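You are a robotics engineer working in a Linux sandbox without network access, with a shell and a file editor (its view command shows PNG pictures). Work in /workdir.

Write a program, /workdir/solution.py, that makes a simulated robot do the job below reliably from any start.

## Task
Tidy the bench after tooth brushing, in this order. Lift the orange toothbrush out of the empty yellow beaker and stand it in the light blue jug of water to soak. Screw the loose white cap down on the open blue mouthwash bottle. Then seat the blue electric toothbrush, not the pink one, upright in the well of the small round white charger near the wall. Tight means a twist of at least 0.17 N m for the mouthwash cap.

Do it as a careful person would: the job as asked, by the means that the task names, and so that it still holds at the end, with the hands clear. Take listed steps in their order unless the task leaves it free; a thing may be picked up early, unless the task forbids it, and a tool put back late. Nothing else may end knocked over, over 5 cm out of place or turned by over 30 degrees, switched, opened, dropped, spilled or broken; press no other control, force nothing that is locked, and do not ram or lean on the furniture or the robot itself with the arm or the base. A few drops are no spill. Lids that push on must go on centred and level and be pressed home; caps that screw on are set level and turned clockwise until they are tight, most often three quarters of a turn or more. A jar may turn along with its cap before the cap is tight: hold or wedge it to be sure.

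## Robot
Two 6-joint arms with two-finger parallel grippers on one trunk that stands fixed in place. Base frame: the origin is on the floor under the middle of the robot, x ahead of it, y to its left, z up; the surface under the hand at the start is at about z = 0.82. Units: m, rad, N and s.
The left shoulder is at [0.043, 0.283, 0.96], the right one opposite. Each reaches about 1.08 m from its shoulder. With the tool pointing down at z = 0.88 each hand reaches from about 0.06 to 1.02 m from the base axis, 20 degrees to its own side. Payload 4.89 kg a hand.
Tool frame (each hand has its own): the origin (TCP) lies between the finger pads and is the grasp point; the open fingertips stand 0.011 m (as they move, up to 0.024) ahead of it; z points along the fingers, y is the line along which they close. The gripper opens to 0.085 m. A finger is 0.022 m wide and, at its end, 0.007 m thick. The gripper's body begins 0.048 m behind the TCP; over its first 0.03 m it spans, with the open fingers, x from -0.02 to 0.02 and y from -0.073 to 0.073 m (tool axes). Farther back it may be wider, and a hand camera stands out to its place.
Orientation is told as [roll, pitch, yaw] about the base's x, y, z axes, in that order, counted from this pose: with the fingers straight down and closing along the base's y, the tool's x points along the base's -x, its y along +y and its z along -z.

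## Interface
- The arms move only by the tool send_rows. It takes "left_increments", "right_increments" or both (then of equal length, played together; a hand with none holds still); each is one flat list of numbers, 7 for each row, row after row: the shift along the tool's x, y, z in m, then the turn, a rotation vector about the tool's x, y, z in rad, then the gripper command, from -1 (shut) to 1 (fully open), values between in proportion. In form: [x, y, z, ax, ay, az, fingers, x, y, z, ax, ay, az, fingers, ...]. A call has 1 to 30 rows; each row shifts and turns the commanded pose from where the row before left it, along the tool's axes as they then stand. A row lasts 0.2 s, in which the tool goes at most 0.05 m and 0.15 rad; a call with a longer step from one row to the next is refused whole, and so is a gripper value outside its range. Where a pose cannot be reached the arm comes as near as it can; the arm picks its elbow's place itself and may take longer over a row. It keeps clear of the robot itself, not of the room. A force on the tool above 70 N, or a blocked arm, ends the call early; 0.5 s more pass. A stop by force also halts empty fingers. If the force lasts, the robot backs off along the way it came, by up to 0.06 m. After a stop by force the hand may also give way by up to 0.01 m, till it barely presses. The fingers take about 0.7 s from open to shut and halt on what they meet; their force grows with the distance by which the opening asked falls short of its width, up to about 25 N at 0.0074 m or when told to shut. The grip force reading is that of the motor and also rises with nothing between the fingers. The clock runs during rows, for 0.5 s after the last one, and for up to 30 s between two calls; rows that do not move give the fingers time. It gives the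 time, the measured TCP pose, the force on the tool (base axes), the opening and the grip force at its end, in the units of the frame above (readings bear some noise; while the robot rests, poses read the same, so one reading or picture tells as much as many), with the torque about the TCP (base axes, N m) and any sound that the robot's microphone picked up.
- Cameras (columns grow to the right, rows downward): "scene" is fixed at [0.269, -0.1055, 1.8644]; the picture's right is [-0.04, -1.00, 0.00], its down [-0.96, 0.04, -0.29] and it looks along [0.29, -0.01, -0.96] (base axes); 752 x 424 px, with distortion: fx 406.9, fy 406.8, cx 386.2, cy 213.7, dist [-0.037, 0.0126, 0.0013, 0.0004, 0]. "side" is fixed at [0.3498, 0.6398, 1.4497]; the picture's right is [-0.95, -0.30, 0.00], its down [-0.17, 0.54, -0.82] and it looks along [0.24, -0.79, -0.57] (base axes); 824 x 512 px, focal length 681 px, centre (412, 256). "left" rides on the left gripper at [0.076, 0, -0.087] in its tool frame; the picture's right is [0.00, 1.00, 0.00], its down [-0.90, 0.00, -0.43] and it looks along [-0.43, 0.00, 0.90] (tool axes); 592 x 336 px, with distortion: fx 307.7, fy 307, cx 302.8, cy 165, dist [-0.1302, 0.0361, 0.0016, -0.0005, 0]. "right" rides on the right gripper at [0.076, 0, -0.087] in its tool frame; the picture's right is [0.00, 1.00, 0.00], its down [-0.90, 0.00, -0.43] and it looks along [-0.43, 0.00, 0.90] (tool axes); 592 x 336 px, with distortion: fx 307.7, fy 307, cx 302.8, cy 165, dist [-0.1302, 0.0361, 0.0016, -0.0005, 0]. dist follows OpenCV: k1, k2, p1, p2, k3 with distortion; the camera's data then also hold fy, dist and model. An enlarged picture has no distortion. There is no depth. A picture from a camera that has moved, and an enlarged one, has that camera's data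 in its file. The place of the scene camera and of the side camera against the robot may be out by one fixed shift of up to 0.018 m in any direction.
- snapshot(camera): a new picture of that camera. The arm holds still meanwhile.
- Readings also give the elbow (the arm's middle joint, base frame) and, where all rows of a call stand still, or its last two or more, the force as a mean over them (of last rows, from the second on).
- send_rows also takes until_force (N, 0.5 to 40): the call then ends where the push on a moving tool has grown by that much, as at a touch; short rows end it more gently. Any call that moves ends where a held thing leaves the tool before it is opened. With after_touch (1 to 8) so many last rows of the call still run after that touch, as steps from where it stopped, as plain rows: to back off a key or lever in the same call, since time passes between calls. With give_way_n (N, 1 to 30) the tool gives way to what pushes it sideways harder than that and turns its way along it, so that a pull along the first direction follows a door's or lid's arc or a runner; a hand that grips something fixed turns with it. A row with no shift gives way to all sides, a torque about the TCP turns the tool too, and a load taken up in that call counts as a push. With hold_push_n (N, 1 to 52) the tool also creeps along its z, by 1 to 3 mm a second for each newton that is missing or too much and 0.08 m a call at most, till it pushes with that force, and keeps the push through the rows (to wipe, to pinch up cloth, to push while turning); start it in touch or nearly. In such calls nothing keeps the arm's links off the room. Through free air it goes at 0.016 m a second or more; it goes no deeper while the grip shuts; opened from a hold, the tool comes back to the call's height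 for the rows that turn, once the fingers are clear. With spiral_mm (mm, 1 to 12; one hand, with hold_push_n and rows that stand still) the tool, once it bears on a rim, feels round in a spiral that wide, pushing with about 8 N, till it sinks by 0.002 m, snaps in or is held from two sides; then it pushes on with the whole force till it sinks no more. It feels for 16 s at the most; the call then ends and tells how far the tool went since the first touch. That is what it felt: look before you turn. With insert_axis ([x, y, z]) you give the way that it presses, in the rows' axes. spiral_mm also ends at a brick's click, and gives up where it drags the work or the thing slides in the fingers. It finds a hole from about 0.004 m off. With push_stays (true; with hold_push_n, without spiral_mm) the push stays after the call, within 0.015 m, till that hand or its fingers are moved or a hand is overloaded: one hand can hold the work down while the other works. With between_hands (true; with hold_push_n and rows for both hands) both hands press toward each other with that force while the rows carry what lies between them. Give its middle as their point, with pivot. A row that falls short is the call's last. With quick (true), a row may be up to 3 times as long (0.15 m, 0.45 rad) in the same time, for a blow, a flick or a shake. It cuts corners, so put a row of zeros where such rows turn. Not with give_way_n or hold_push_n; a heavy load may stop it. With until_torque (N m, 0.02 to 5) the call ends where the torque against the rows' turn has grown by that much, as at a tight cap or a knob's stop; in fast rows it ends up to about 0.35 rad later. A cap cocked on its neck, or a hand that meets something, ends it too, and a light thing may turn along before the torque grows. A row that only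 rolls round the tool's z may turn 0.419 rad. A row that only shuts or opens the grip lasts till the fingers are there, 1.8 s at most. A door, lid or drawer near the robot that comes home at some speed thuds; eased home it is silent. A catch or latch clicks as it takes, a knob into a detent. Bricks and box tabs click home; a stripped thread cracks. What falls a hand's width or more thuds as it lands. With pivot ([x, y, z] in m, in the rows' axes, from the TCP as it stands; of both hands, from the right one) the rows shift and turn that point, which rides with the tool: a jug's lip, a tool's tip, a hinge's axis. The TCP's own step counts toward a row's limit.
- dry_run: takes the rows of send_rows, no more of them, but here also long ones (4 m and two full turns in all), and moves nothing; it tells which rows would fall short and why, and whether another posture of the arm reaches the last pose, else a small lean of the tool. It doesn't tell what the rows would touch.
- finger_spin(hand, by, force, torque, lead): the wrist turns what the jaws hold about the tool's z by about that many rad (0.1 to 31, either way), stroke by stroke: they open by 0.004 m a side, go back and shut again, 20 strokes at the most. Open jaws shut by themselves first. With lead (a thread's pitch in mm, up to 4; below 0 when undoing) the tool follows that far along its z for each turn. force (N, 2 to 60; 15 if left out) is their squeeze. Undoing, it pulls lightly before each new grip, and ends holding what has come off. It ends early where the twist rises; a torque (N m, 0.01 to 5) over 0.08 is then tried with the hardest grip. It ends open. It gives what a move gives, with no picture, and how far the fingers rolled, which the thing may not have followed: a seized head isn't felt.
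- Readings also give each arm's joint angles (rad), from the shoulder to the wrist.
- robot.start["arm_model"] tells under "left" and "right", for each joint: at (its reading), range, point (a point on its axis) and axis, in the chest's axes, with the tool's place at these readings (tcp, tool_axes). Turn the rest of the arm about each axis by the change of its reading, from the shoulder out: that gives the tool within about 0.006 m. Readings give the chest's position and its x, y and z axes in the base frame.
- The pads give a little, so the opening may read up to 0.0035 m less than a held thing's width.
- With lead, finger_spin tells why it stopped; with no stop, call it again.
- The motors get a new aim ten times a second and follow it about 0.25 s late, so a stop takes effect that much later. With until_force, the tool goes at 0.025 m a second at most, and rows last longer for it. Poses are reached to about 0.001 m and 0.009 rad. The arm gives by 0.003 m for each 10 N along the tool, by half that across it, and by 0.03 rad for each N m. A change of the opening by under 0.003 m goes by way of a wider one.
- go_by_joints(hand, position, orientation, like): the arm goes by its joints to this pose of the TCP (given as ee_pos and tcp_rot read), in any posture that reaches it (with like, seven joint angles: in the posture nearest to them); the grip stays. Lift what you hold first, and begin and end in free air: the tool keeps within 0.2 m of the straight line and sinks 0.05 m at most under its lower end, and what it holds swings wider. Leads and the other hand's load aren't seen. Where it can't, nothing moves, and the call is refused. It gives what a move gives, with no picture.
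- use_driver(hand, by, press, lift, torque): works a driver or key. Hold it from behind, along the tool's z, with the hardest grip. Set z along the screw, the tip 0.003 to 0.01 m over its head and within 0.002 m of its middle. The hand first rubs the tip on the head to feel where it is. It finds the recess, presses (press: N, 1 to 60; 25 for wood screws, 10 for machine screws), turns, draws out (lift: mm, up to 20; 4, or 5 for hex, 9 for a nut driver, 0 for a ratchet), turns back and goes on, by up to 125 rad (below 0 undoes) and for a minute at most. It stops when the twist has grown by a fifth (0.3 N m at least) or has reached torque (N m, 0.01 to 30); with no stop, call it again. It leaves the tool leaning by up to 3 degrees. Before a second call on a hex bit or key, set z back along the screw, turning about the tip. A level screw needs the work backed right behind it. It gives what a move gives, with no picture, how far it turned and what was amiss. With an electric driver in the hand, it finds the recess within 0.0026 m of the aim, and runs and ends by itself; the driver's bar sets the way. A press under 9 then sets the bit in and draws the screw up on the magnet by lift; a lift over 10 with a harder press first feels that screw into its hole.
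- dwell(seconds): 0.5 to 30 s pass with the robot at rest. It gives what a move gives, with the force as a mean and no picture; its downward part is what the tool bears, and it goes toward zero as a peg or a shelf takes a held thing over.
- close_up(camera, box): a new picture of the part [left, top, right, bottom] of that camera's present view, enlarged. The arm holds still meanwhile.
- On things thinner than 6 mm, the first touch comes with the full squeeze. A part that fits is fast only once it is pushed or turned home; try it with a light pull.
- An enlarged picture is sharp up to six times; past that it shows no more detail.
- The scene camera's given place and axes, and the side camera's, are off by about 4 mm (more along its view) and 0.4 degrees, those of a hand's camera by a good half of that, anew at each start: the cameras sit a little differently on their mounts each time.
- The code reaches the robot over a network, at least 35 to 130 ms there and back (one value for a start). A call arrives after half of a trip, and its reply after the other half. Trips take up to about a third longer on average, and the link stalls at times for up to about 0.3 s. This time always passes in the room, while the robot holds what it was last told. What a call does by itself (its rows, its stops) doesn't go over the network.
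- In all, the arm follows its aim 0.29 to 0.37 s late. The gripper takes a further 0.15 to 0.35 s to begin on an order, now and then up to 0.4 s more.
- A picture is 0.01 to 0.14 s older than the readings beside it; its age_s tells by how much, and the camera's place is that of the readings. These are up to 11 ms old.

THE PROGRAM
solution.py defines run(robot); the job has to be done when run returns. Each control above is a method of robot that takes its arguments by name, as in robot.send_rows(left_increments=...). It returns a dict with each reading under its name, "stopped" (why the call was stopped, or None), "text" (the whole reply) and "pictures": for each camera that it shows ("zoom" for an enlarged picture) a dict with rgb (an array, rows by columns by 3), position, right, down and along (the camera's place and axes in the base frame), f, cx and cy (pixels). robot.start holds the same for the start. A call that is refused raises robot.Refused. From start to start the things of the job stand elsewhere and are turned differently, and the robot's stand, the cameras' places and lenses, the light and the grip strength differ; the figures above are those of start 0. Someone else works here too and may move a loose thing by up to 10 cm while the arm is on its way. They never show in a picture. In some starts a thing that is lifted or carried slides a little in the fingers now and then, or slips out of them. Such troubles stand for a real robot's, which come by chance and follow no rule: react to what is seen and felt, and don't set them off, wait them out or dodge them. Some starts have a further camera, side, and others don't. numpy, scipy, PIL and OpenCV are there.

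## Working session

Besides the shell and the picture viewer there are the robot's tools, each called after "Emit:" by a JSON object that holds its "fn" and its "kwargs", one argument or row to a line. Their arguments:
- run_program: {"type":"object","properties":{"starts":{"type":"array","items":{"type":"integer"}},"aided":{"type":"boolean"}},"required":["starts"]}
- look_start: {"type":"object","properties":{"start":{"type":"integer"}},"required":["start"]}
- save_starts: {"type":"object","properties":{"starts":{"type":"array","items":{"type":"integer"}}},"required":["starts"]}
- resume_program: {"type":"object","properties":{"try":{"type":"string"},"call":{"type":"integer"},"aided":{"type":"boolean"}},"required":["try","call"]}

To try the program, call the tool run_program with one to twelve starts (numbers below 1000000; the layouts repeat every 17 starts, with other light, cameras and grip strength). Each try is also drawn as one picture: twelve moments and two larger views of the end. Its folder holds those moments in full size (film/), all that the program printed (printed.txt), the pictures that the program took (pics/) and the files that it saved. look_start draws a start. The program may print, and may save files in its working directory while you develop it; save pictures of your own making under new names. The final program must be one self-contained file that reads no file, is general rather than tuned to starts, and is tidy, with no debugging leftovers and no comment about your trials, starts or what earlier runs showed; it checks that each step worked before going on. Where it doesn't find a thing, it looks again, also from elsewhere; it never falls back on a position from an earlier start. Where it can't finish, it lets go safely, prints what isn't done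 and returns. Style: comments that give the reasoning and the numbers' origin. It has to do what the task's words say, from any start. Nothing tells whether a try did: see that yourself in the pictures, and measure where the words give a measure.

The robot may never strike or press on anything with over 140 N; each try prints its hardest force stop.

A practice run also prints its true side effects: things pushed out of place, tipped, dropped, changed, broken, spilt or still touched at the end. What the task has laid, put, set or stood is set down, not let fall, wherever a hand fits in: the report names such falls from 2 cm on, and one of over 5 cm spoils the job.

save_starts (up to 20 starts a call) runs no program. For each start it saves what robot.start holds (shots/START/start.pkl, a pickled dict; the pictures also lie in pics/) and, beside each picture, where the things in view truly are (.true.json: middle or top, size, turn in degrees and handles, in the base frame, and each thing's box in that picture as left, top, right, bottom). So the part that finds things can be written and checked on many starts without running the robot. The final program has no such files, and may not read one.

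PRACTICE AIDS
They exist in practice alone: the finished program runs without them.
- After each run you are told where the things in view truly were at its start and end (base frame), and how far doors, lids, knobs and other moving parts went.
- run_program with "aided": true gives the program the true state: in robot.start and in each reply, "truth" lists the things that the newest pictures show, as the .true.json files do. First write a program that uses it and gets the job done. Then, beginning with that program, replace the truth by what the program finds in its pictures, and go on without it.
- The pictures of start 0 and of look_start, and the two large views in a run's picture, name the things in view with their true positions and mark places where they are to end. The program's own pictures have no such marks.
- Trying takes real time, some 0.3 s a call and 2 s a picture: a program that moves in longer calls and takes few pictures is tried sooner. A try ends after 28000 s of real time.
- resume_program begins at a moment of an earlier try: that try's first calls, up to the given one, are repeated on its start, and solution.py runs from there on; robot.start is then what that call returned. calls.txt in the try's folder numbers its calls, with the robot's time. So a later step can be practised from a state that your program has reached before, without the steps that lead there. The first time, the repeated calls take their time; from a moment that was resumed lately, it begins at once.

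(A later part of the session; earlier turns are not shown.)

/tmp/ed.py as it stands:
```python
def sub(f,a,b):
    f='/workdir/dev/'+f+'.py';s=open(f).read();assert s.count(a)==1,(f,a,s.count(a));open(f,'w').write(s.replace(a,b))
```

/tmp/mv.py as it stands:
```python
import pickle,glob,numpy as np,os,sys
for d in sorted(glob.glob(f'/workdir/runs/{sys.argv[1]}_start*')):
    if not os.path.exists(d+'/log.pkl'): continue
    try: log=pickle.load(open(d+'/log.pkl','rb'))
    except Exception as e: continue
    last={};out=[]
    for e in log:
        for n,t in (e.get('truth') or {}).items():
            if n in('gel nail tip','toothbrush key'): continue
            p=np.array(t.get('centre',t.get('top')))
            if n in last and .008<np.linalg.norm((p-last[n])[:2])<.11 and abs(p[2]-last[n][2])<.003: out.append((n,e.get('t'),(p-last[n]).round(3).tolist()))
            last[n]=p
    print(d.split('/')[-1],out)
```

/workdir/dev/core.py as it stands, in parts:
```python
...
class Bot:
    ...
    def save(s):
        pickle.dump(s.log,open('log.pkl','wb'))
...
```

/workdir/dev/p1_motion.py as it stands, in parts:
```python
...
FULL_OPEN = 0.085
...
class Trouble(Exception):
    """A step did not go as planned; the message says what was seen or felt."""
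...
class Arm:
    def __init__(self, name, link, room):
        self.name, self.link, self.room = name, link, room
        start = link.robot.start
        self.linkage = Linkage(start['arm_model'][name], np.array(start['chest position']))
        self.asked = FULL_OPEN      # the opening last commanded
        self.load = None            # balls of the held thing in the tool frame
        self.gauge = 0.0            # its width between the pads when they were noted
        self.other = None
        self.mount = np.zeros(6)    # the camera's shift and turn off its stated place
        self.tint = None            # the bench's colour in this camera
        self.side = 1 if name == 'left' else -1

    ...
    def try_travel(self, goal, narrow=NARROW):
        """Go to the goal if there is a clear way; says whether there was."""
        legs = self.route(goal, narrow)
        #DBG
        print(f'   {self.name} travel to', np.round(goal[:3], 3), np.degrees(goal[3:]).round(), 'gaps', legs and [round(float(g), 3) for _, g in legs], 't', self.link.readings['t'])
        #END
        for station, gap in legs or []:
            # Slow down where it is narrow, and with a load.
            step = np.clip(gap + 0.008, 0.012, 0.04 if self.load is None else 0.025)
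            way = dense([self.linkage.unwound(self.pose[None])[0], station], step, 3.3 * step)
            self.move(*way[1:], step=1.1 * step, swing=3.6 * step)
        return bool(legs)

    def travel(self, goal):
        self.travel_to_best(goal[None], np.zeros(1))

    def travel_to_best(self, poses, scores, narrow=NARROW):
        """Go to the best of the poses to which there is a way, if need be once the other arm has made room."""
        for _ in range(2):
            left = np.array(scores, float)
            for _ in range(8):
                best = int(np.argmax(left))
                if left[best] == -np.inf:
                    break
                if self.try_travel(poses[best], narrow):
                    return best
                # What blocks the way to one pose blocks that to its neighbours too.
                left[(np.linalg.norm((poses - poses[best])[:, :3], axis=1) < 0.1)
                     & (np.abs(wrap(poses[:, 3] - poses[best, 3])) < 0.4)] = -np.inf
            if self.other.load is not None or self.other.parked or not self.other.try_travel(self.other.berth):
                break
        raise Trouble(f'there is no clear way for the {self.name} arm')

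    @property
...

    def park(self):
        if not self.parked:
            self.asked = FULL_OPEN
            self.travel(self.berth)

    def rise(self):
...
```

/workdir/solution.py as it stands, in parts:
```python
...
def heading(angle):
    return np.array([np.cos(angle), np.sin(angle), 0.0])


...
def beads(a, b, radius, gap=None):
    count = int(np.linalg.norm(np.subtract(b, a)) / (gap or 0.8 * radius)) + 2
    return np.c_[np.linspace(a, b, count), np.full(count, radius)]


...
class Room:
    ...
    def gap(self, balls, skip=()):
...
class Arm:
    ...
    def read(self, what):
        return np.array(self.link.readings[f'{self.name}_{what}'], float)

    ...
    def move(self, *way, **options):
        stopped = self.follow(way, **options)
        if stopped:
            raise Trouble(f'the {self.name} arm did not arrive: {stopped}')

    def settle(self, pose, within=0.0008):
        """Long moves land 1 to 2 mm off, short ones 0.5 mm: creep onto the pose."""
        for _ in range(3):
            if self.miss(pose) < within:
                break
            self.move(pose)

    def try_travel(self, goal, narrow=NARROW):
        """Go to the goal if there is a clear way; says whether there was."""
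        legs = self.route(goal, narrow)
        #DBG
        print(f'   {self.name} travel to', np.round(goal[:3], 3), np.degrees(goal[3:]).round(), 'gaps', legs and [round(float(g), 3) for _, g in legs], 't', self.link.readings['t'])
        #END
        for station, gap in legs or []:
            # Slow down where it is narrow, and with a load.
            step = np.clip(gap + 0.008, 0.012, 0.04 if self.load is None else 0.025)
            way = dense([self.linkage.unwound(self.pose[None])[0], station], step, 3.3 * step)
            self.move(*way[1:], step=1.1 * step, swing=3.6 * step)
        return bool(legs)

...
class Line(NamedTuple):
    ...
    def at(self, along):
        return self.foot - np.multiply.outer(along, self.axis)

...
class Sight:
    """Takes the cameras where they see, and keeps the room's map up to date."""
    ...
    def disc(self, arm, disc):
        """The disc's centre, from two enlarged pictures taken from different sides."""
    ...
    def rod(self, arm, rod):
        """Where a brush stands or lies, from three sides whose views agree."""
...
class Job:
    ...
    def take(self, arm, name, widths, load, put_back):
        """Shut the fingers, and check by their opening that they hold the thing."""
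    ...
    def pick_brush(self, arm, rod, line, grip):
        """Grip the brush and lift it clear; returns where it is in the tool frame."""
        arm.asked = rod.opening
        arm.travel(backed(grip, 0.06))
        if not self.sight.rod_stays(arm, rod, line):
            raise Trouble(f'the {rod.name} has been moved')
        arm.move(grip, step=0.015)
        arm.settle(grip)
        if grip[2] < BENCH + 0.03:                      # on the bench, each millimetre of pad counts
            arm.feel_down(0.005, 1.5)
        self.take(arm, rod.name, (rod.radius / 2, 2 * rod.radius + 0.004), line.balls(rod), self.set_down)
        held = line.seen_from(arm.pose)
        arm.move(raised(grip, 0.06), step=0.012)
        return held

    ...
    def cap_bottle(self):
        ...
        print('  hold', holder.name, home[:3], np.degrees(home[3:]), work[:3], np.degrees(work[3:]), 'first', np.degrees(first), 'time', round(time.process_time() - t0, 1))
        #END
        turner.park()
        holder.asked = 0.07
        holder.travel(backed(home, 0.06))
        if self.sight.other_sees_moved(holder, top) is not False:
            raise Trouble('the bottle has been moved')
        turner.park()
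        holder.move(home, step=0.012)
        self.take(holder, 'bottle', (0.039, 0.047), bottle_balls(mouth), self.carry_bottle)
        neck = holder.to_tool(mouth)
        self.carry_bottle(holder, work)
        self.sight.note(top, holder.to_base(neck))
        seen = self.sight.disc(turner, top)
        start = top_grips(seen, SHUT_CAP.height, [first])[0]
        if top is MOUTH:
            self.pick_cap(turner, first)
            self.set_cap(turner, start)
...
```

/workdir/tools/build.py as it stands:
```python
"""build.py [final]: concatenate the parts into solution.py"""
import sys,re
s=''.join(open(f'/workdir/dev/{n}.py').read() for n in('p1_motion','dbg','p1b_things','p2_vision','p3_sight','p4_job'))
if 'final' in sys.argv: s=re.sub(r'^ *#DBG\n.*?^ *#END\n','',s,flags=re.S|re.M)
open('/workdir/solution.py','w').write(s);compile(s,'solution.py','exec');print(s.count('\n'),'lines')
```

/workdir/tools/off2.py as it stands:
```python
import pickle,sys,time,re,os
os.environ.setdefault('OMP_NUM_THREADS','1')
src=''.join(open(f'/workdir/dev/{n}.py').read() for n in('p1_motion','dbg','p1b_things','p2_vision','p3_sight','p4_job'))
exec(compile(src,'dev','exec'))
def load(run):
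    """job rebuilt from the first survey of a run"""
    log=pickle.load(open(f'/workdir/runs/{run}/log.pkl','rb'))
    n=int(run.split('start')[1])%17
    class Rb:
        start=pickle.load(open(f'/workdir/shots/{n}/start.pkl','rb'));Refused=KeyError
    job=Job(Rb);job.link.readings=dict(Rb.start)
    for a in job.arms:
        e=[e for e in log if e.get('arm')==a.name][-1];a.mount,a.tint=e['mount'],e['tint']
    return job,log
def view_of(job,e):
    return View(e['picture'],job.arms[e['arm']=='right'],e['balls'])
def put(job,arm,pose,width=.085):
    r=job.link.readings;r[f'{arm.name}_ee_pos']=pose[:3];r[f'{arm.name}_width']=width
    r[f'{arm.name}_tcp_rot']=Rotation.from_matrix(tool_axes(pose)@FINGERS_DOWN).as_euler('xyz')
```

```bash
cd /workdir; sed -i "s/if n in('gel nail tip','toothbrush key'): continue/if n not in('jug','water jug','beaker','mouthwash cap','toothbrush charger well','electric toothbrush','toothbrush'): continue/; s/    print(d.split/    if out: print(d.split/" /tmp/mv.py; python3 /tmp/mv.py '0[12][0-9]' | grep -v "^01[05]_start0" | sed "s/('mouthwash cap', [0-9.]*, \[[^]]*\]),\? \?//g" | grep -v "\[\]" | cut -c1-200; df -h /workdir | tail -1; rm -f runs/00*/log.pkl runs/01[2-9]*/log.pkl; du -sh runs
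```

```text
015_start15 [('toothbrush', 1427.5, [-0.008, -0.002, -0.001])]
021_start17 [('toothbrush', 324.6, [0.0, 0.008, 0.0])]
021_start21 [('toothbrush', 329.3, [0.013, -0.058, 0.0]), ('toothbrush', 508.1, [0.002, -0.072, 0.0]), ]
022_start19 [('toothbrush', 173.4, [-0.008, 0.001, 0.0]), ('electric toothbrush', 684.5, [0.02, 0.036, 0.001]), ('toothbrush charger well', 1082.6, [-0.004, 0.036, 0.0])]
022_start24 [('toothbrush charger well', 678.2, [-0.021, 0.006, 0.0])]
022_start30 [('toothbrush charger well', 692.7, [-0.036, 0.03, 0.0])]
023_start24 [('electric toothbrush', 452.3, [0.001, 0.008, 0.001])]
023_start25 [('electric toothbrush', 453.9, [0.06, -0.01, 0.0])]
/dev/vda        252G   11G   71G  14% /
6.7G	runs
```

```bash
cd /workdir; cat > /tmp/p.py <<'EOF'
exec(open('/tmp/ed.py').read())
sub('p1_motion','''    def try_travel(self, goal''','''    def close_in(self, grip):
        """The last stretch to a grip; a thing that has just been moved into the way gets only a nudge."""
        self.move(grip, step=0.005, until_force=8)
        self.settle(grip)

    def try_travel(self, goal''')
sub('p4_job','''        arm.move(grip, step=0.015)
        arm.settle(grip)
        if grip[2]''','''        arm.close_in(grip)
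        if grip[2]''')
sub('p4_job','''        arm.move(grip, step=0.015)
        arm.settle(grip)
        self.take(arm, 'cap',''','''        arm.close_in(grip)
        self.take(arm, 'cap',''')
sub('p4_job','''        holder.move(home, step=0.012)
''','''        holder.close_in(home)
''')
EOF
python3 /tmp/p.py; cat > dev/x8.py <<'EOF'


# practice only: believe a thing to be elsewhere, as if it had been moved after it was measured
_note, _note_rod = Sight.note, Sight.note_rod
def fake(self, name, spot, radius):
    if not hasattr(self, 'fakes'):
        self.rng = np.random.default_rng(int(abs(self.link.robot.start['left_ee_pos'][0]) * 1e4 + abs(self.link.robot.start['right_ee_pos'][1]) * 1e5))
        self.fakes = [str(self.rng.choice(c)) for c in (('jug', 'orange toothbrush'), ('bottle', 'cap'), ('charger', 'electric toothbrush'))]
    if name in self.fakes:
        self.fakes.remove(name)
        for _ in range(200):
            d = self.rng.uniform(.02, .1) * heading(self.rng.uniform(0, 7))
            if self.room.gap(beads([*(spot + d)[:2], .84], spot + d, radius)[None], (name, 'bench'))[0] > (.02 if name != 'charger' else 0):
                print('FAKED', name, d); return d
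        print('NOT FAKED', name)
    return np.zeros(3)
def note(self, disc, spot):
    return _note(self, disc, spot + fake(self, disc.name, spot, disc.outline[0][0]))
def note_rod(self, rod, line):
    _note_rod(self, rod, line)
    d = fake(self, rod.name, line.at(rod.grip), rod.radius)
    return _note_rod(self, rod, line._replace(foot=line.foot + d)) if d.any() else line
Sight.note, Sight.note_rod = note, note_rod
EOF
python3 tools/build.py && cat dev/x8.py >> solution.py
```

```text
2006 lines
```

Emit:
{"fn": "run_program", "kwargs": {
  "starts": [34,35,36,37,38,39,42],
  "aided": true
}}

```text
start 34: the program ran to its end; ended at 1042 s after 778 calls; force stops 0; side effects: none; picture: runs/024_start34/film.png
truly, at the start (base frame, m): toothbrush middle [0.45, -0.072, 0.918], turned -90.0 degrees; mouthwash bottle middle [0.536, 0.096, 0.874], turned -167.0 degrees; electric toothbrush middle [0.72, 0.2, 0.941], turned -90.0 degrees; toothbrush charger well top [0.823, 0.167, 0.834], turned -73.0 degrees; mouthwash cap middle [0.605, 0.22, 0.982], turned -90.0 degrees; toothbrush key middle [0.703, 0.2, 0.92], slid to -0.0 (shut 0.0, open 0.003); mouthwash bottle middle [0.605, 0.22, 0.904], turned -90.0 degrees; hand soap pump middle [0.604, 0.1, 0.975], slid to -0.0 (shut 0.0, open 0.012); toothbrush key middle [0.703, 0.135, 0.92], slid to -0.0 (shut 0.0, open 0.003); electric toothbrush middle [0.72, 0.135, 0.941], turned -90.0 degrees; steamer nozzle middle [0.911, 0.305, 1.056], turned to -0.0 degrees (shut 0.0, open 45.0); hand soap bottle middle [0.615, 0.1, 0.886], turned -90.0 degrees; steamer switch middle [0.781, 0.31, 0.836], turned to -9.0 degrees (shut -9.0, open 9.0); nail polish cap middle [0.6, -0.05, 0.858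], turned -90.0 degrees; facial steamer middle [0.869, 0.305, 0.927], turned -90.0 degrees; UV start key middle [0.792, 0.455, 0.865], slid to -0.0 (shut 0.0, open 0.003)
truly, at the end (base frame, m): toothbrush middle [0.438, -0.407, 0.908], turned -121.0 degrees; jug top [0.433, -0.412, 0.824], turned -67.0 degrees; mouthwash bottle middle [0.536, 0.096, 0.874], turned -168.0 degrees; electric toothbrush middle [0.822, 0.165, 0.955], turned -49.0 degrees; toothbrush charger well top [0.823, 0.167, 0.834], turned -73.0 degrees; water jug middle [0.439, -0.427, 0.895], turned -67.0 degrees; towel tongs middle [0.572, -0.605, 0.828], turned -90.0 degrees; folded glasses middle [0.6, 0.57, 0.841], turned -85.0 degrees; lipstick cap middle [0.59, -0.42, 0.871], turned -90.0 degrees; sprung arm of the tongs middle [0.599, -0.62, 0.828], turned to 12.0 degrees (shut 0.0, open 12.0)
truly, parts that move: toothbrush key slides from 0 (shut) to 3 (open) mm: -0 at the start, -0 to -0 on the way, -0 at the end; hand soap pump slides from 0 (shut) to 12 (open) mm: -0 at the start, -0 to -0 on the way, -0 at the end; steamer nozzle turns from 0 (shut) to 45 (open) degrees: -0 at the start, -0 to -0 on the way, -0 at the end; steamer switch turns from -9 (shut) to 9 (open) degrees: -9 at the start, -9 to -9 on the way, -9 at the end; UV start key slides from 0 (shut) to 3 (open) mm: -0 at the start, -0 to -0 on the way, -0 at the end; wax warmer dial turns from 0 (shut) to 180 (open) degrees: 0 at the start, 0 to 0 on the way, 0 at the end; sprung arm of the tongs turns from 0 (shut) to 12 (open) degrees: 12 at the start, 12 to 12 on the way, 12 at the end; sun cream flip lid turns from 0 (shut) to 150 (open) degrees: -0 at the start, -0 to -0 on the way, -0 at the end
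FAKED orange toothbrush [-0.0508  0.0263  0.    ]
Trouble in standing the orange toothbrush in the jug: the orange toothbrush has been moved.
DONE soak_brush 412.0 113
FAKED bottle [-0.0629  0.0412  0.    ]
Trouble in screwing the cap down on the mouthwash bottle: the bottle has been moved.
DONE cap_bottle 750.6 196
FAKED electric toothbrush [-0.0143  0.0677  0.    ]
Trouble in seating the electric toothbrush in its charger: the electric toothbrush has been moved.
DONE dock_brush 1028.9 251
The bench is tidy.

start 35: the program ran to its end; ended at 272 s after 204 calls; force stops 0; side effects: none; picture: runs/024_start35/film.png
truly, at the start (base frame, m): toothbrush middle [0.45, -0.122, 0.918], turned -90.0 degrees; mouthwash bottle middle [0.337, 0.166, 0.874], turned -31.0 degrees; electric toothbrush middle [0.72, 0.15, 0.941], turned -90.0 degrees; toothbrush charger well top [0.841, 0.112, 0.834], turned -84.0 degrees; mouthwash cap middle [0.605, 0.17, 0.982], turned -90.0 degrees; mouthwash bottle middle [0.605, 0.17, 0.904], turned -90.0 degrees; hand soap pump middle [0.604, 0.05, 0.975], slid to -0.0 (shut 0.0, open 0.012); toothbrush key middle [0.703, 0.15, 0.92], slid to -0.0 (shut 0.0, open 0.003); nail polish cap middle [0.6, -0.1, 0.858], turned -90.0 degrees; beaker middle [0.45, -0.12, 0.865], turned -90.0 degrees; wax pot middle [0.64, -0.272, 0.864], turned -110.0 degrees; nail polish bottle middle [0.6, -0.1, 0.837], turned -90.0 degrees; toothbrush key middle [0.703, 0.085, 0.92], slid to -0.0 (shut 0.0, open 0.003); hand soap bottle middle [0.615, 0.05, 0.886], turned -90.0 degrees; gel nail tip middle [0.69, -0.083, 0.849], turned -90.0 degrees; electric toothbrush middle [0.72, 0.085, 0.941], turned -90.0 degrees
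truly, at the end (base frame, m): toothbrush middle [0.449, -0.122, 0.918], turned -89.0 degrees; mouthwash bottle middle [0.337, 0.166, 0.874], turned -31.0 degrees; electric toothbrush middle [0.72, 0.15, 0.941], turned -90.0 degrees; toothbrush charger well top [0.841, 0.112, 0.834], turned -84.0 degrees; hand soap pump middle [0.604, 0.05, 0.975], slid to -0.0 (shut 0.0, open 0.012); mouthwash cap middle [0.42, 0.03, 0.829], turned -90.0 degrees; beaker middle [0.45, -0.12, 0.865], turned -90.0 degrees; hand soap bottle middle [0.615, 0.05, 0.886], turned -90.0 degrees; nail polish cap middle [0.6, -0.1, 0.858], turned -90.0 degrees; mouthwash cap middle [0.605, 0.17, 0.982], turned -90.0 degrees; nail polish bottle middle [0.6, -0.1, 0.837], turned -90.0 degrees; mouthwash bottle middle [0.605, 0.17, 0.904], turned -90.0 degrees; gel nail tip middle [0.69, -0.007, 0.849], turned -90.0 degrees; gel nail tip middle [0.69, -0.026, 0.849], turned -90.0 degrees; gel nail tip middle [0.69, -0.045, 0.849], turned -90.0 degrees; gel nail tip middle [0.69, -0.064, 0.849], turned -90.0 degrees
truly, parts that move: hand soap pump slides from 0 (shut) to 12 (open) mm: -0 at the start, -0 to -0 on the way, -0 at the end; toothbrush key slides from 0 (shut) to 3 (open) mm: -0 at the start, -0 to -0 on the way, -0 at the end; wax warmer dial turns from 0 (shut) to 180 (open) degrees: 0 at the start, 0 to 0 on the way, 0 at the end; nail lamp key slides from 0 (shut) to 3 (open) mm: -0 at the start, -0 to -0 on the way, -0 at the end; steamer nozzle turns from 0 (shut) to 45 (open) degrees: -0 at the start, -0 to -0 on the way, -0 at the end; makeup mirror head turns from 0 (shut) to 35 (open) degrees: -0 at the start, -0 to -0 on the way, -0 at the end; straightener arm turns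 from -9 (shut) to 0 (open) degrees: -9 at the start, -9 to -9 on the way, -9 at the end; face wash flip lid turns from 0 (shut) to 150 (open) degrees: -0 at the start, -0 to -0 on the way, -0 at the end
FAKED jug [0.0307 0.032  0.    ]
Trouble in standing the orange toothbrush in the jug: there is no clear way for the left arm.
Trouble in standing the orange toothbrush in the jug: there is no clear way for the left arm.
Trouble in standing the orange toothbrush in the jug: there is no clear way for the left arm.
Trouble in standing the orange toothbrush in the jug: there is no clear way for the left arm.
Trouble in screwing the cap down on the mouthwash bottle: there is no clear way for the left arm.
Trouble in screwing the cap down on the mouthwash bottle: there is no clear way for the left arm.
Trouble in screwing the cap down on the mouthwash bottle: there is no clear way for the left arm.
Trouble in screwing the cap down on the mouthwash bottle: there is no clear way for the left arm.
Trouble in seating the electric toothbrush in its charger: there is no clear way for the left arm.
Trouble in seating the electric toothbrush in its charger: there is no clear way for the left arm.
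Trouble in seating the electric toothbrush in its charger: there is no clear way for the left arm.
Trouble in seating the electric toothbrush in its charger: there is no clear way for the left arm.
Could not park: there is no clear way for the left arm.
Could not park: there is no clear way for the right arm.
Not done: standing the orange toothbrush in the jug; screwing the cap down on the mouthwash bottle; seating th

start 36: the program ran to its end; ended at 795 s after 548 calls; force stops 0; side effects: none; picture: runs/024_start36/film.png
truly, at the start (base frame, m): toothbrush middle [0.5, -0.022, 0.918], turned -90.0 degrees; mouthwash bottle middle [0.594, 0.359, 0.874], turned 55.0 degrees; electric toothbrush middle [0.77, 0.25, 0.941], turned -90.0 degrees; toothbrush charger well top [0.899, 0.222, 0.834], turned -71.0 degrees; mouthwash cap middle [0.655, 0.27, 0.982], turned -90.0 degrees; water jug middle [0.382, -0.09, 0.895], turned 109.0 degrees; beaker middle [0.5, -0.02, 0.865], turned -90.0 degrees; mouthwash bottle middle [0.655, 0.27, 0.904], turned -90.0 degrees; hand soap pump middle [0.654, 0.15, 0.975], slid to -0.0 (shut 0.0, open 0.012); folded glasses middle [0.65, 0.62, 0.841], turned -85.0 degrees; nail polish cap middle [0.65, 0.0, 0.858], turned -90.0 degrees; toothbrush key middle [0.753, 0.25, 0.92], slid to -0.0 (shut 0.0, open 0.003); comb middle [0.765, 0.51, 0.822], turned -82.0 degrees; nail polish bottle middle [0.65, 0.0, 0.837], turned -90.0 degrees; mouthwash cap middle [0.47, 0.13, 0.829], turned -90.0 degrees; UV start key middle [0.842, 0.505, 0.865], slid to -0.0 (shut 0.0, open 0.003)
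truly, at the end (base frame, m): toothbrush middle [0.393, -0.101, 0.909], turned -145.0 degrees; jug top [0.387, -0.105, 0.824], turned 109.0 degrees; mouthwash bottle middle [0.596, 0.358, 0.874], turned 56.0 degrees; electric toothbrush middle [0.9, 0.221, 0.955], turned -27.0 degrees; toothbrush charger well top [0.899, 0.222, 0.834], turned -71.0 degrees; mouthwash cap middle [0.596, 0.358, 0.923], turned 9.0 degrees
truly, parts that move: hand soap pump slides from 0 (shut) to 12 (open) mm: -0 at the start, -0 to -0 on the way, -0 at the end; toothbrush key slides from 0 (shut) to 3 (open) mm: -0 at the start, -0 to -0 on the way, -0 at the end; UV start key slides from 0 (shut) to 3 (open) mm: -0 at the start, -0 to -0 on the way, -0 at the end; sun cream flip lid turns from 0 (shut) to 150 (open) degrees: -0 at the start, -0 to -0 on the way, -0 at the end; nail lamp key slides from 0 (shut) to 3 (open) mm: -0 at the start, -0 to -0 on the way, -0 at the end; hand cream flip lid turns from 0 (shut) to 150 (open) degrees: -0 at the start, -0 to -0 on the way, -0 at the end; makeup mirror head turns from 0 (shut) to 35 (open) degrees: -0 at the start, -0 to -0 on the way, -0 at the end; wax warmer dial turns from 0 (shut) to 180 (open) degrees: 0 at the start, 0 to 0 on the way, 0 at the end
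FAKED jug [-0.0538  0.0429  0.    ]
DONE soak_brush 275.9 64
FAKED cap [0.013  0.0485 0.    ]
DONE cap_bottle 467.6 73
FAKED electric toothbrush [ 0.0424 -0.0051  0.    ]
Trouble in seating the electric toothbrush in its charger: the electric toothbrush has been moved.
DONE dock_brush 780.9 132
The bench is tidy.

start 37: the program ran to its end; ended at 888 s after 649 calls; force stops 0; side effects: none; picture: runs/024_start37/film.png
truly, at the start (base frame, m): toothbrush middle [0.4, -0.072, 0.918], turned -90.0 degrees; mouthwash bottle middle [0.254, 0.132, 0.874], turned 116.0 degrees; electric toothbrush middle [0.67, 0.2, 0.941], turned -90.0 degrees; toothbrush charger well top [0.87, 0.169, 0.834], turned -85.0 degrees; mouthwash cap middle [0.555, 0.22, 0.982], turned -90.0 degrees; hand soap pump middle [0.554, 0.1, 0.975], slid to -0.0 (shut 0.0, open 0.012); mouthwash bottle middle [0.555, 0.22, 0.904], turned -90.0 degrees; toothbrush key middle [0.653, 0.2, 0.92], slid to -0.0 (shut 0.0, open 0.003); makeup mirror head middle [0.828, -0.37, 1.03], turned to -0.0 degrees (shut 0.0, open 35.0); toothbrush key middle [0.653, 0.135, 0.92], slid to -0.0 (shut 0.0, open 0.003); hand soap bottle middle [0.565, 0.1, 0.886], turned -90.0 degrees; electric toothbrush middle [0.67, 0.135, 0.941], turned -90.0 degrees; face cream lid middle [0.68, -0.37, 0.866], turned -90.0 degrees; wax warmer dial middle [0.718, -0.195, 0.857], turned to 0.0 degrees (shut 0.0, open 180.0); wax pot middle [0.59, -0.222, 0.864], turned -110.0 degrees; face cream jar middle [0.68, -0.37, 0.844], turned -90.0 degrees
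truly, at the end (base frame, m): toothbrush middle [0.383, -0.379, 0.909], turned 3.0 degrees; mouthwash bottle middle [0.252, 0.132, 0.874], turned 116.0 degrees; electric toothbrush middle [0.869, 0.169, 0.955], turned 2.0 degrees; toothbrush charger well top [0.87, 0.169, 0.834], turned -85.0 degrees; water jug middle [0.375, -0.372, 0.895], turned 165.0 degrees; folded glasses middle [0.55, 0.57, 0.841], turned -85.0 degrees; towel tongs middle [0.522, -0.605, 0.828], turned -90.0 degrees; lipstick cap middle [0.54, -0.42, 0.871], turned -90.0 degrees; sprung arm of the tongs middle [0.548, -0.62, 0.828], turned to 12.0 degrees (shut 0.0, open 12.0); lipstick middle [0.54, -0.42, 0.853], turned -90.0 degrees
truly, parts that move: hand soap pump slides from 0 (shut) to 12 (open) mm: -0 at the start, -0 to -0 on the way, -0 at the end; toothbrush key slides from 0 (shut) to 3 (open) mm: -0 at the start, -0 to -0 on the way, -0 at the end; makeup mirror head turns from 0 (shut) to 35 (open) degrees: -0 at the start, -0 to -0 on the way, -0 at the end; wax warmer dial turns from 0 (shut) to 180 (open) degrees: 0 at the start, 0 to 0 on the way, 0 at the end; nail lamp key slides from 0 (shut) to 3 (open) mm: -0 at the start, -0 to -0 on the way, -0 at the end; mirror light key slides from 0 (shut) to 3 (open) mm: -0 at the start, -0 to -0 on the way, -0 at the end; sprung arm of the tongs turns from 0 (shut) to 12 (open) degrees: 12 at the start, 12 to 12 on the way, 12 at the end; sun cream flip lid turns from 0 (shut) to 150 (open) degrees: -0 at the start, -0 to -0 on the way, -0 at the end
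FAKED orange toothbrush [0.0549 0.0316 0.    ]
Trouble in standing the orange toothbrush in the jug: the orange toothbrush has been moved.
DONE soak_brush 408.1 114
FAKED cap [0.0346 0.0308 0.    ]
DONE cap_bottle 589.9 121
FAKED electric toothbrush [0.0456 0.0046 0.    ]
Trouble in seating the electric toothbrush in its charger: the electric toothbrush has been moved.
  SLID electric toothbrush [ 4.8 -0.2 -1. ] t 853.3 w 0.0252 ([0.87, 0.17, 1.03], 2.0, 1)
DONE dock_brush 874.1 182
The bench is tidy.

start 38: the program ran to its end; ended at 282 s after 207 calls; force stops 0; side effects: none; picture: runs/024_start38/film.png
truly, at the start (base frame, m): toothbrush middle [0.5, -0.122, 0.918], turned -90.0 degrees; mouthwash bottle middle [0.511, 0.353, 0.874], turned -131.0 degrees; electric toothbrush middle [0.77, 0.15, 0.941], turned -90.0 degrees; toothbrush charger well top [0.859, 0.125, 0.834], turned -67.0 degrees; mouthwash cap middle [0.655, 0.17, 0.982], turned -90.0 degrees; mouthwash bottle middle [0.655, 0.17, 0.904], turned -90.0 degrees; hand soap pump middle [0.654, 0.05, 0.975], slid to -0.0 (shut 0.0, open 0.012); toothbrush key middle [0.753, 0.15, 0.92], slid to -0.0 (shut 0.0, open 0.003); beaker middle [0.5, -0.12, 0.865], turned -90.0 degrees; nail polish cap middle [0.65, -0.1, 0.858], turned -90.0 degrees; folded glasses middle [0.65, 0.52, 0.841], turned -85.0 degrees; toothbrush key middle [0.753, 0.085, 0.92], slid to -0.0 (shut 0.0, open 0.003); nail polish bottle middle [0.65, -0.1, 0.837], turned -90.0 degrees; comb middle [0.765, 0.41, 0.822], turned -82.0 degrees; hand soap bottle middle [0.665, 0.05, 0.886], turned -90.0 degrees; wax pot middle [0.69, -0.272, 0.864], turned -110.0 degrees
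truly, at the end (base frame, m): toothbrush middle [0.499, -0.122, 0.918], turned -91.0 degrees; mouthwash bottle middle [0.511, 0.353, 0.874], turned -131.0 degrees; electric toothbrush middle [0.77, 0.15, 0.941], turned -90.0 degrees; toothbrush charger well top [0.859, 0.125, 0.834], turned -67.0 degrees; hand soap pump middle [0.654, 0.05, 0.975], slid to -0.0 (shut 0.0, open 0.012); mouthwash cap middle [0.47, 0.03, 0.829], turned -90.0 degrees; beaker middle [0.5, -0.12, 0.865], turned -90.0 degrees; hand soap bottle middle [0.665, 0.05, 0.886], turned -90.0 degrees; nail polish cap middle [0.65, -0.1, 0.858], turned -90.0 degrees; nail polish bottle middle [0.65, -0.1, 0.837], turned -90.0 degrees; mouthwash cap middle [0.655, 0.17, 0.982], turned -90.0 degrees; mouthwash bottle middle [0.655, 0.17, 0.904], turned -90.0 degrees; gel nail tip middle [0.74, -0.007, 0.849], turned -90.0 degrees; gel nail tip middle [0.74, -0.026, 0.849], turned -90.0 degrees; gel nail tip middle [0.74, -0.045, 0.849], turned -90.0 degrees; gel nail tip middle [0.74, -0.064, 0.849], turned -90.0 degrees
truly, parts that move: hand soap pump slides from 0 (shut) to 12 (open) mm: -0 at the start, -0 to -0 on the way, -0 at the end; toothbrush key slides from 0 (shut) to 3 (open) mm: -0 at the start, -0 to -0 on the way, -0 at the end; hand cream flip lid turns from 0 (shut) to 150 (open) degrees: -0 at the start, -0 to -0 on the way, -0 at the end; sun cream flip lid turns from 0 (shut) to 150 (open) degrees: -0 at the start, -0 to -0 on the way, -0 at the end; nail lamp key slides from 0 (shut) to 3 (open) mm: -0 at the start, -0 to -0 on the way, -0 at the end; makeup mirror head turns from 0 (shut) to 35 (open) degrees: -0 at the start, -0 to -0 on the way, -0 at the end; straightener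 arm turns from -9 (shut) to 0 (open) degrees: -9 at the start, -9 to -9 on the way, -9 at the end; steamer nozzle turns from 0 (shut) to 45 (open) degrees: -0 at the start, -0 to -0 on the way, -0 at the end
FAKED jug [ 0.0186 -0.0109  0.    ]
Trouble in standing the orange toothbrush in the jug: there is no clear way for the left arm.
Trouble in standing the orange toothbrush in the jug: there is no clear way for the left arm.
Trouble in standing the orange toothbrush in the jug: there is no clear way for the left arm.
Trouble in standing the orange toothbrush in the jug: there is no clear way for the left arm.
Trouble in screwing the cap down on the mouthwash bottle: there is no clear way for the left arm.
Trouble in screwing the cap down on the mouthwash bottle: there is no clear way for the left arm.
Trouble in screwing the cap down on the mouthwash bottle: there is no clear way for the left arm.
Trouble in screwing the cap down on the mouthwash bottle: there is no clear way for the left arm.
Trouble in seating the electric toothbrush in its charger: there is no clear way for the left arm.
Trouble in seating the electric toothbrush in its charger: there is no clear way for the left arm.
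Trouble in seating the electric toothbrush in its charger: there is no clear way for the left arm.
Trouble in seating the electric toothbrush in its charger: there is no clear way for the left arm.
Could not park: there is no clear way for the left arm.
Could not park: there is no clear way for the right arm.
Not done: standing the orange toothbrush in the jug; screwing the cap down on the mouthwash bottle; seating th

start 39: the program ran to its end; ended at 950 s after 671 calls; force stops 0; side effects: none; picture: runs/024_start39/film.png
truly, at the start (base frame, m): toothbrush middle [0.5, -0.072, 0.918], turned -90.0 degrees; mouthwash bottle middle [0.648, 0.367, 0.874], turned 0.0 degrees; electric toothbrush middle [0.77, 0.2, 0.941], turned -90.0 degrees; toothbrush charger well top [0.905, 0.176, 0.834], turned 143.0 degrees; mouthwash cap middle [0.655, 0.22, 0.982], turned -90.0 degrees; beaker middle [0.5, -0.07, 0.865], turned -90.0 degrees; hand soap pump middle [0.654, 0.1, 0.975], slid to -0.0 (shut 0.0, open 0.012); nail polish cap middle [0.65, -0.05, 0.858], turned -90.0 degrees; mouthwash bottle middle [0.655, 0.22, 0.904], turned -90.0 degrees; nail polish bottle middle [0.65, -0.05, 0.837], turned -90.0 degrees; wax pot middle [0.69, -0.222, 0.864], turned -110.0 degrees; toothbrush key middle [0.753, 0.2, 0.92], slid to -0.0 (shut 0.0, open 0.003); hand soap bottle middle [0.665, 0.1, 0.886], turned -90.0 degrees; gel nail tip middle [0.74, -0.033, 0.849], turned -90.0 degrees; gel nail tip middle [0.74, -0.014, 0.849], turned -90.0 degrees; gel nail tip middle [0.74, 0.005, 0.849], turned -90.0 degrees
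truly, at the end (base frame, m): toothbrush middle [0.518, -0.413, 0.908], turned -136.0 degrees; mouthwash bottle middle [0.648, 0.381, 0.874], turned 2.0 degrees; electric toothbrush middle [0.907, 0.176, 0.955], turned -32.0 degrees; toothbrush charger well top [0.905, 0.176, 0.834], turned 143.0 degrees; water jug middle [0.496, -0.413, 0.895], turned 170.0 degrees
truly, parts that move: hand soap pump slides from 0 (shut) to 12 (open) mm: -0 at the start, -0 to -0 on the way, -0 at the end; toothbrush key slides from 0 (shut) to 3 (open) mm: -0 at the start, -0 to -0 on the way, -0 at the end; sun cream flip lid turns from 0 (shut) to 150 (open) degrees: -0 at the start, -0 to -0 on the way, -0 at the end; hand cream flip lid turns from 0 (shut) to 150 (open) degrees: -0 at the start, -0 to -0 on the way, -0 at the end; nail lamp key slides from 0 (shut) to 3 (open) mm: -0 at the start, -0 to -0 on the way, -0 at the end; makeup mirror head turns from 0 (shut) to 35 (open) degrees: -0 at the start, -0 to -0 on the way, -0 at the end; wax warmer dial turns from 0 (shut) to 180 (open) degrees: 0 at the start, 0 to 0 on the way, 0 at the end; straightener arm turns from -9 (shut) to 0 (open) degrees: -9 at the start, -9 to -9 on the way, -9 at the end
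FAKED orange toothbrush [-0.0231  0.0359  0.    ]
Trouble in standing the orange toothbrush in the jug: the orange toothbrush has been moved.
DONE soak_brush 406.9 120
FAKED bottle [0.0702 0.0124 0.    ]
Trouble in screwing the cap down on the mouthwash bottle: the bottle has been moved.
DONE cap_bottle 784.1 186
FAKED charger [0.0582 0.0114 0.    ]
DONE dock_brush 936.4 195
The bench is tidy.

start 42: the program ran to its end; ended at 616 s after 405 calls; force stops 0; side effects: none; picture: runs/024_start42/film.png
truly, at the start (base frame, m): toothbrush middle [0.45, -0.022, 0.918], turned -90.0 degrees; mouthwash bottle middle [0.358, 0.179, 0.874], turned 93.0 degrees; electric toothbrush middle [0.72, 0.25, 0.941], turned -90.0 degrees; toothbrush charger well top [0.85, 0.227, 0.834], turned 176.0 degrees; mouthwash cap middle [0.605, 0.27, 0.982], turned -90.0 degrees; nail polish cap middle [0.6, 0.0, 0.858], turned -90.0 degrees; beaker middle [0.45, -0.02, 0.865], turned -90.0 degrees; hand soap pump middle [0.604, 0.15, 0.975], slid to -0.0 (shut 0.0, open 0.012); wax pot middle [0.64, -0.172, 0.864], turned -110.0 degrees; nail polish bottle middle [0.6, 0.0, 0.837], turned -90.0 degrees; mouthwash bottle middle [0.605, 0.27, 0.904], turned -90.0 degrees; gel nail tip middle [0.69, 0.017, 0.849], turned -90.0 degrees; gel nail tip middle [0.69, 0.036, 0.849], turned -90.0 degrees; gel nail tip middle [0.69, 0.055, 0.849], turned -90.0 degrees; toothbrush key middle [0.703, 0.25, 0.92], slid to -0.0 (shut 0.0, open 0.003); gel nail tip middle [0.69, 0.074, 0.849], turned -90.0 degrees
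truly, at the end (base frame, m): toothbrush middle [0.424, -0.416, 0.909], turned -121.0 degrees; mouthwash bottle middle [0.358, 0.179, 0.874], turned 93.0 degrees; electric toothbrush middle [0.85, 0.226, 0.955], turned -38.0 degrees; toothbrush charger well top [0.85, 0.227, 0.834], turned 176.0 degrees; water jug middle [0.402, -0.414, 0.895], turned 157.0 degrees; towel tongs middle [0.572, -0.555, 0.828], turned -90.0 degrees
truly, parts that move: hand soap pump slides from 0 (shut) to 12 (open) mm: -0 at the start, -0 to -0 on the way, -0 at the end; toothbrush key slides from 0 (shut) to 3 (open) mm: -0 at the start, -0 to -0 on the way, -0 at the end; wax warmer dial turns from 0 (shut) to 180 (open) degrees: 0 at the start, 0 to 0 on the way, 0 at the end; sprung arm of the tongs turns from 0 (shut) to 12 (open) degrees: 12 at the start, 12 to 12 on the way, 12 at the end; nail lamp key slides from 0 (shut) to 3 (open) mm: -0 at the start, -0 to -0 on the way, -0 at the end; baby oil flip cap turns from 0 (shut) to 150 (open) degrees: -0 at the start, -0 to -0 on the way, -0 at the end; sun cream flip lid turns from 0 (shut) to 150 (open) degrees: -0 at the start, -0 to -0 on the way, -0 at the end; hand cream flip lid turns from 0 (shut) to 150 (open) degrees: -0 at the start, -0 to -0 on the way, -0 at the end
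FAKED jug [0.0189 0.0125 0.    ]
DONE soak_brush 292.5 64
FAKED cap [ 0.0484 -0.0339  0.    ]
DONE cap_bottle 438.7 70
FAKED charger [-0.0747  0.0432  0.    ]
DONE dock_brush 600.6 82
The bench is tidy.
```

```bash
cd /workdir; grep -B16 -A8 -m1 "^Trouble" runs/024_start35/dbg.txt | cut -c1-170; echo; grep -B8 -A4 -m1 "^Trouble" runs/024_start38/dbg.txt | cut -c1-170
```

```text
   right travel to [ 0.45  -0.009  0.963] [ 90. -45.] gaps [0.04, 0.031] t 148.7
     mid_plane [-0.5   0.    0.72  0.96]
  stays orange toothbrush [-0.0002 -0.0001] [0. 0. 0.] ([0.45, -0.122, 0.918], -90.0, 0)
   right travel to [ 0.394 -0.443  1.202] [57. 39.] gaps [0.033, 0.04, 0.035, 0.025] t 165.8
   left travel to [ 0.414 -0.359  1.072] [-105.   30.] gaps [0.04, 0.04, 0.035] t 175.9
     fit jug [ 0.3779 -0.4442  0.0469] on 9 of 43
     fit jug [ 0.3568 -0.4892  0.0528] on 58 of 75
  stays jug [ 0.3568 -0.4892  0.9689] [ 0.3889 -0.4537  0.9689] ([0.358, -0.486, 0.824], 101.0, None)
   left travel to [0.35 0.6  1.2 ] [0. 0.] gaps [0.035, 0.04, 0.04] t 185.2
   right travel to [ 0.448 -0.053  0.978] [ 90. -45.] gaps [0.026, 0.04, 0.033] t 195.0
   left travel to [ 0.48  -0.276  1.172] [-120.   30.] gaps [0.04, 0.029, 0.014, 0.016] t 204.0
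     fit jug [ 0.3568 -0.4878  0.0528] on 62 of 76
   left travel to [ 0.408 -0.296  1.219] [-105.   18.] gaps [0.026] t 217.1
     fit jug [ 0.357  -0.4874  0.0524] on 66 of 74
  disc jug left [ 0.3572 -0.4869  0.9695] miss 0.1 ([0.358, -0.486, 0.824], 101.0, None)
   left travel to [0.35 0.6  1.2 ] [0. 0.] gaps None t 219.1
Trouble in standing the orange toothbrush in the jug: there is no clear way for the left arm.
   right travel to [ 0.45  -0.05   0.981] [ 90. -45.] gaps [0.026] t 219.1
   stopped: stopped in row 25 (right hand): the force on the tool changed by as much as was asked; the commanded pose now lies on the row's line, as far along as 
   left travel to [0.35 0.6  1.2 ] [0. 0.] gaps None t 238.3
   right travel to [ 0.35 -0.6   1.2 ] [0. 0.] gaps None t 238.3
Trouble in standing the orange toothbrush in the jug: there is no clear way for the left arm.
   left travel to [0.35 0.6  1.2 ] [0. 0.] gaps None t 238.3
   right travel to [ 0.35 -0.6   1.2 ] [0. 0.] gaps None t 238.3
Trouble in standing the orange toothbrush in the jug: there is no clear way for the left arm.

   left travel to [ 0.452 -0.303  1.169] [-105.   18.] gaps None t 211.9
   left travel to [ 0.536 -0.235  1.173] [-120.   30.] gaps None t 211.9
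   left travel to [ 0.318 -0.094  1.151] [-75.  42.] gaps [0.04, 0.04, 0.035] t 211.9
     fit jug [ 0.4141 -0.4487  0.0521] on 61 of 74
   left travel to [ 0.453 -0.304  1.169] [-105.   18.] gaps [0.033, 0.04, 0.039, 0.022] t 221.1
     fit jug [ 0.4135 -0.4468  0.0522] on 56 of 75
  disc jug left [ 0.4136 -0.4462  0.9705] miss 0.21 ([0.413, -0.446, 0.824], -55.0, None)
   left travel to [0.35 0.6  1.2 ] [0. 0.] gaps None t 232.2
Trouble in standing the orange toothbrush in the jug: there is no clear way for the left arm.
   right travel to [ 0.501 -0.05   0.98 ] [ 90. -44.] gaps [0.021] t 232.2
   stopped: stopped in row 25 (right hand): the force on the tool changed by as much as was asked; the commanded pose now lies on the row's line, as far along as 
   left travel to [0.35 0.6  1.2 ] [0. 0.] gaps None t 254.2
   right travel to [ 0.35 -0.6   1.2 ] [0. 0.] gaps None t 254.2
```

```bash
cd /workdir; python3 -c "
from PIL import Image
import glob
a=[Image.open(sorted(glob.glob(f'runs/024_start{n}/film/*'))[-1]) for n in (35,38)]
print(a[0].size)
m=Image.new('RGB',(a[0].width*2,a[0].height));m.paste(a[0],(0,0));m.paste(a[1],(a[0].width,0));m.save('m.png')"
```

```text
(640, 400)
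```

View /workdir/m.png

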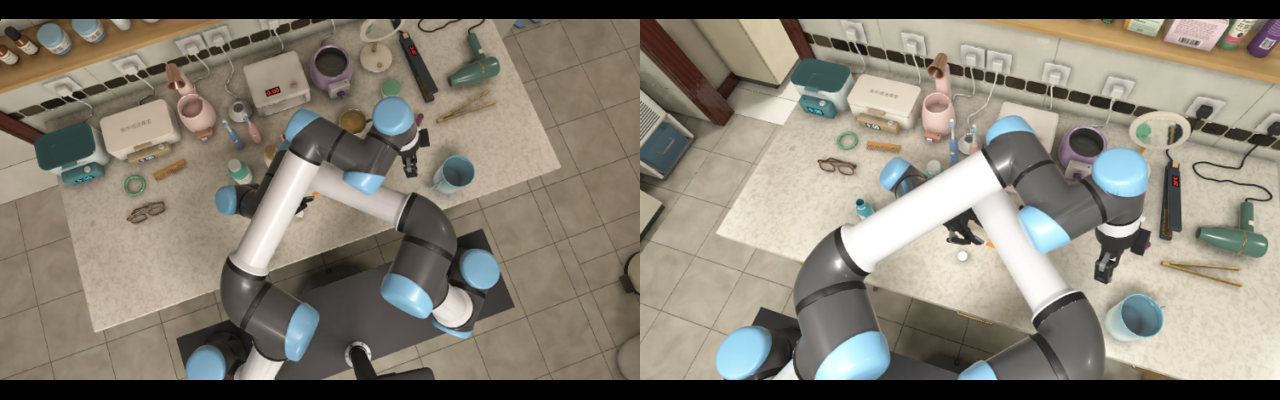

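```bash
cd /workdir; cat > /tmp/p.py <<'EOF'
exec(open('/tmp/ed.py').read())
sub('p1_motion','''        self.other = None
''','''        self.other = None
        self.trail = []             # the stations passed since it last stood in its berth
''')
sub('p1_motion','''        for station, gap in legs or []:
''','''        for station, gap in legs or []:
            self.trail.append(self.pose)
''')
sub('p1_motion','''            if self.other.load is not None or self.other.parked or not self.other.try_travel(self.other.berth):
                break
        raise Trouble(f'there is no clear way for the {self.name} arm')
''','''            if not self.other.make_room():
                break
        raise Trouble(f'there is no clear way for the {self.name} arm')
''')
sub('p1_motion','''    def park(self):
        if not self.parked:
            self.asked = FULL_OPEN
            self.travel(self.berth)
''','''    def try_park(self):
        """Go to the berth, backing out the way it came till a way there shows; says whether one did."""
        self.asked, back = FULL_OPEN, self.trail[-10:]
        while not (self.parked or self.try_travel(self.berth)):
            if not back:
                return False
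            self.try_travel(back.pop())
        self.trail = []
        return True

    def make_room(self):
        """Park for the other arm's sake; says whether that changed anything."""
        return self.load is None and not self.parked and self.try_park()

    def park(self):
        if not (self.try_park() or self.other.make_room() and self.try_park()):
            raise Trouble(f'the {self.name} arm finds no way out')
''')
EOF
python3 /tmp/p.py; cat tools/kin.py | head -60
```

```text
"""kin.py N...: the job's planning on saved maps, with a robot that does as told and eyes that are never wrong"""
exec(open('/workdir/tools/off2.py').read())
import io,contextlib,types
class Fake:
    Refused=KeyError
    def __init__(s,n): s.start=pickle.load(open(f'/workdir/shots/{n}/start.pkl','rb'));s.r=dict(s.start);s.calls=0;s.strokes=0
    def send_rows(s,**k):
        a='left' if 'left_increments' in k else 'right';rows=np.reshape(k[a+'_increments'],(-1,7));s.calls+=1;s.r=r=dict(s.r,stopped=None,text='')
        p=np.array(r[a+'_ee_pos']);R=Rotation.from_euler('xyz',r[a+'_tcp_rot']).as_matrix()@FINGERS_DOWN
        assert len(rows)<=30 and np.linalg.norm(rows[:,:3],axis=1).max()<=.05 and np.linalg.norm(rows[:,3:6],axis=1).max()<=.15
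        for row in rows: p=p+R@row[:3];R=R@Rotation.from_rotvec(row[3:6]).as_matrix()
        r[a+'_ee_pos']=p;r[a+'_tcp_rot']=Rotation.from_matrix(R@FINGERS_DOWN).as_euler('xyz');r['t']=round(r['t']+.2*len(rows)+.5,1)
        w=(rows[-1,6]+1)/2*.085
        r[a+'_width']=w if w>0 else r[a+'_width'] if s.shut.get(a) else {40:.012 if R[2,2]>-.95 else .0295,44:.027,70:.0435,55:.0435,45:.0295}[round(r[a+'_width']*1000)];s.shut[a]=w<=0
        if 'until_torque' in k:
            s.strokes+=1
            if s.strokes==5: r['stopped']='torque';r[a+'_torque']=[0,0,.5]
        if k.get('until_force')==5: r['stopped']='force'
        if 'spiral_mm' in k: r[a+'_ee_pos']=p-[0,0,.011]
        return r
    shut={}
    def dry_run(s,**k): return dict(text='')
    def dwell(s,**k): return s.r
def feel(self,depth,force): self.move(raised(self.pose,-(depth-(.004 if depth<.01 else .018))));return 'touch'
Arm.feel_down=feel
Sight.picture=lambda self,arm,*a:types.SimpleNamespace(position=arm.to_base(CAMERA_AT))
Sight.spot_disc=lambda self,arm,disc,guess:(self.picture(arm),guess)
Sight.cap_is_hollow=lambda *a:False
Sight.rod_stays=lambda *a:True
_seen=[]
Sight.rim_shows=lambda self,arm,disc,rod:(self.approach(arm,disc,self.known(disc),disc.radius,.3,self.new_side(self.known(disc),4,[])),rod.name in self.room.posts)[1]
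Job.probe=lambda *a:0
def locate_rod(views,rod,guess,shun):
    c=np.array(truth(rod.name)[0]);return Line(c+[0,-.091,-.004],np.array([0,-1.,0])) if rod is ORANGE else Line(c-[0,0,.1215],-UP)
fit_rod=lambda v,rod,line,r:line
slide_rod=lambda v,rod,line,*a:(line,1)
def setup(n):
    d=pickle.load(open(f'/workdir/out/sv{n}.pkl','rb'));TRUTH.clear();TRUTH.update(d['truth']);rb=Fake(n);rb.shut={};job=Job(rb)
    job.room.reset(d['points'].astype(float));job.sight.spots=d['spots'];rb.capy=d['spots']['cap'][0][1]-.08
    WATCH.clear();job.sight.spots[ORANGE.name]=[np.array(truth(ORANGE.name)[0])+[0,.012,0]]
    for t in (JUG,MOUTH,CAP,WELL): job.room.stand(t,d['spots'][t.name][0])
    job.room.chart();job.sight.bare=np.array([[.41,y,BENCH] for y in np.arange(-.45,.46,.03)]);return job,rb
if __name__=='__main__':
  for n in [int(a) for a in sys.argv[1:] if a.isdigit()]:
    job,rb=setup(n);o=io.StringIO();res=[]
    for step in (job.soak_brush,job.cap_bottle,job.dock_brush):
        if any(a.isalpha() for a in sys.argv[1:]) and step.__name__.split('_')[0] not in sys.argv: continue
        t=time.process_time();o2=io.StringIO()
        try:
            with contextlib.redirect_stdout(o2): step()
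            r='ok'
        except Trouble as e:
            r='TROUBLE '+str(e)
            job.openings={};WATCH.clear()
            for a in job.arms: a.load=None;put(job,a,make_pose([.35,.6*a.side,1.2],0,0));rb.r=job.link.readings
        s=o2.getvalue();o.write(s);g=[float(x) for m in re.findall(r'gaps \[(.*?)\]',s) for x in m.split(',')]
        res.append(f"{step.__name__[:4]} {r} {time.process_time()-t:.0f}s min {min(g,default=0)} noroute {s.count('gaps None')}")
    print(n,' | '.join(res),'t',rb.r['t'],'calls',rb.calls,flush=True);open(f'/workdir/out/kin{n}.txt','w').write(o.getvalue())
```

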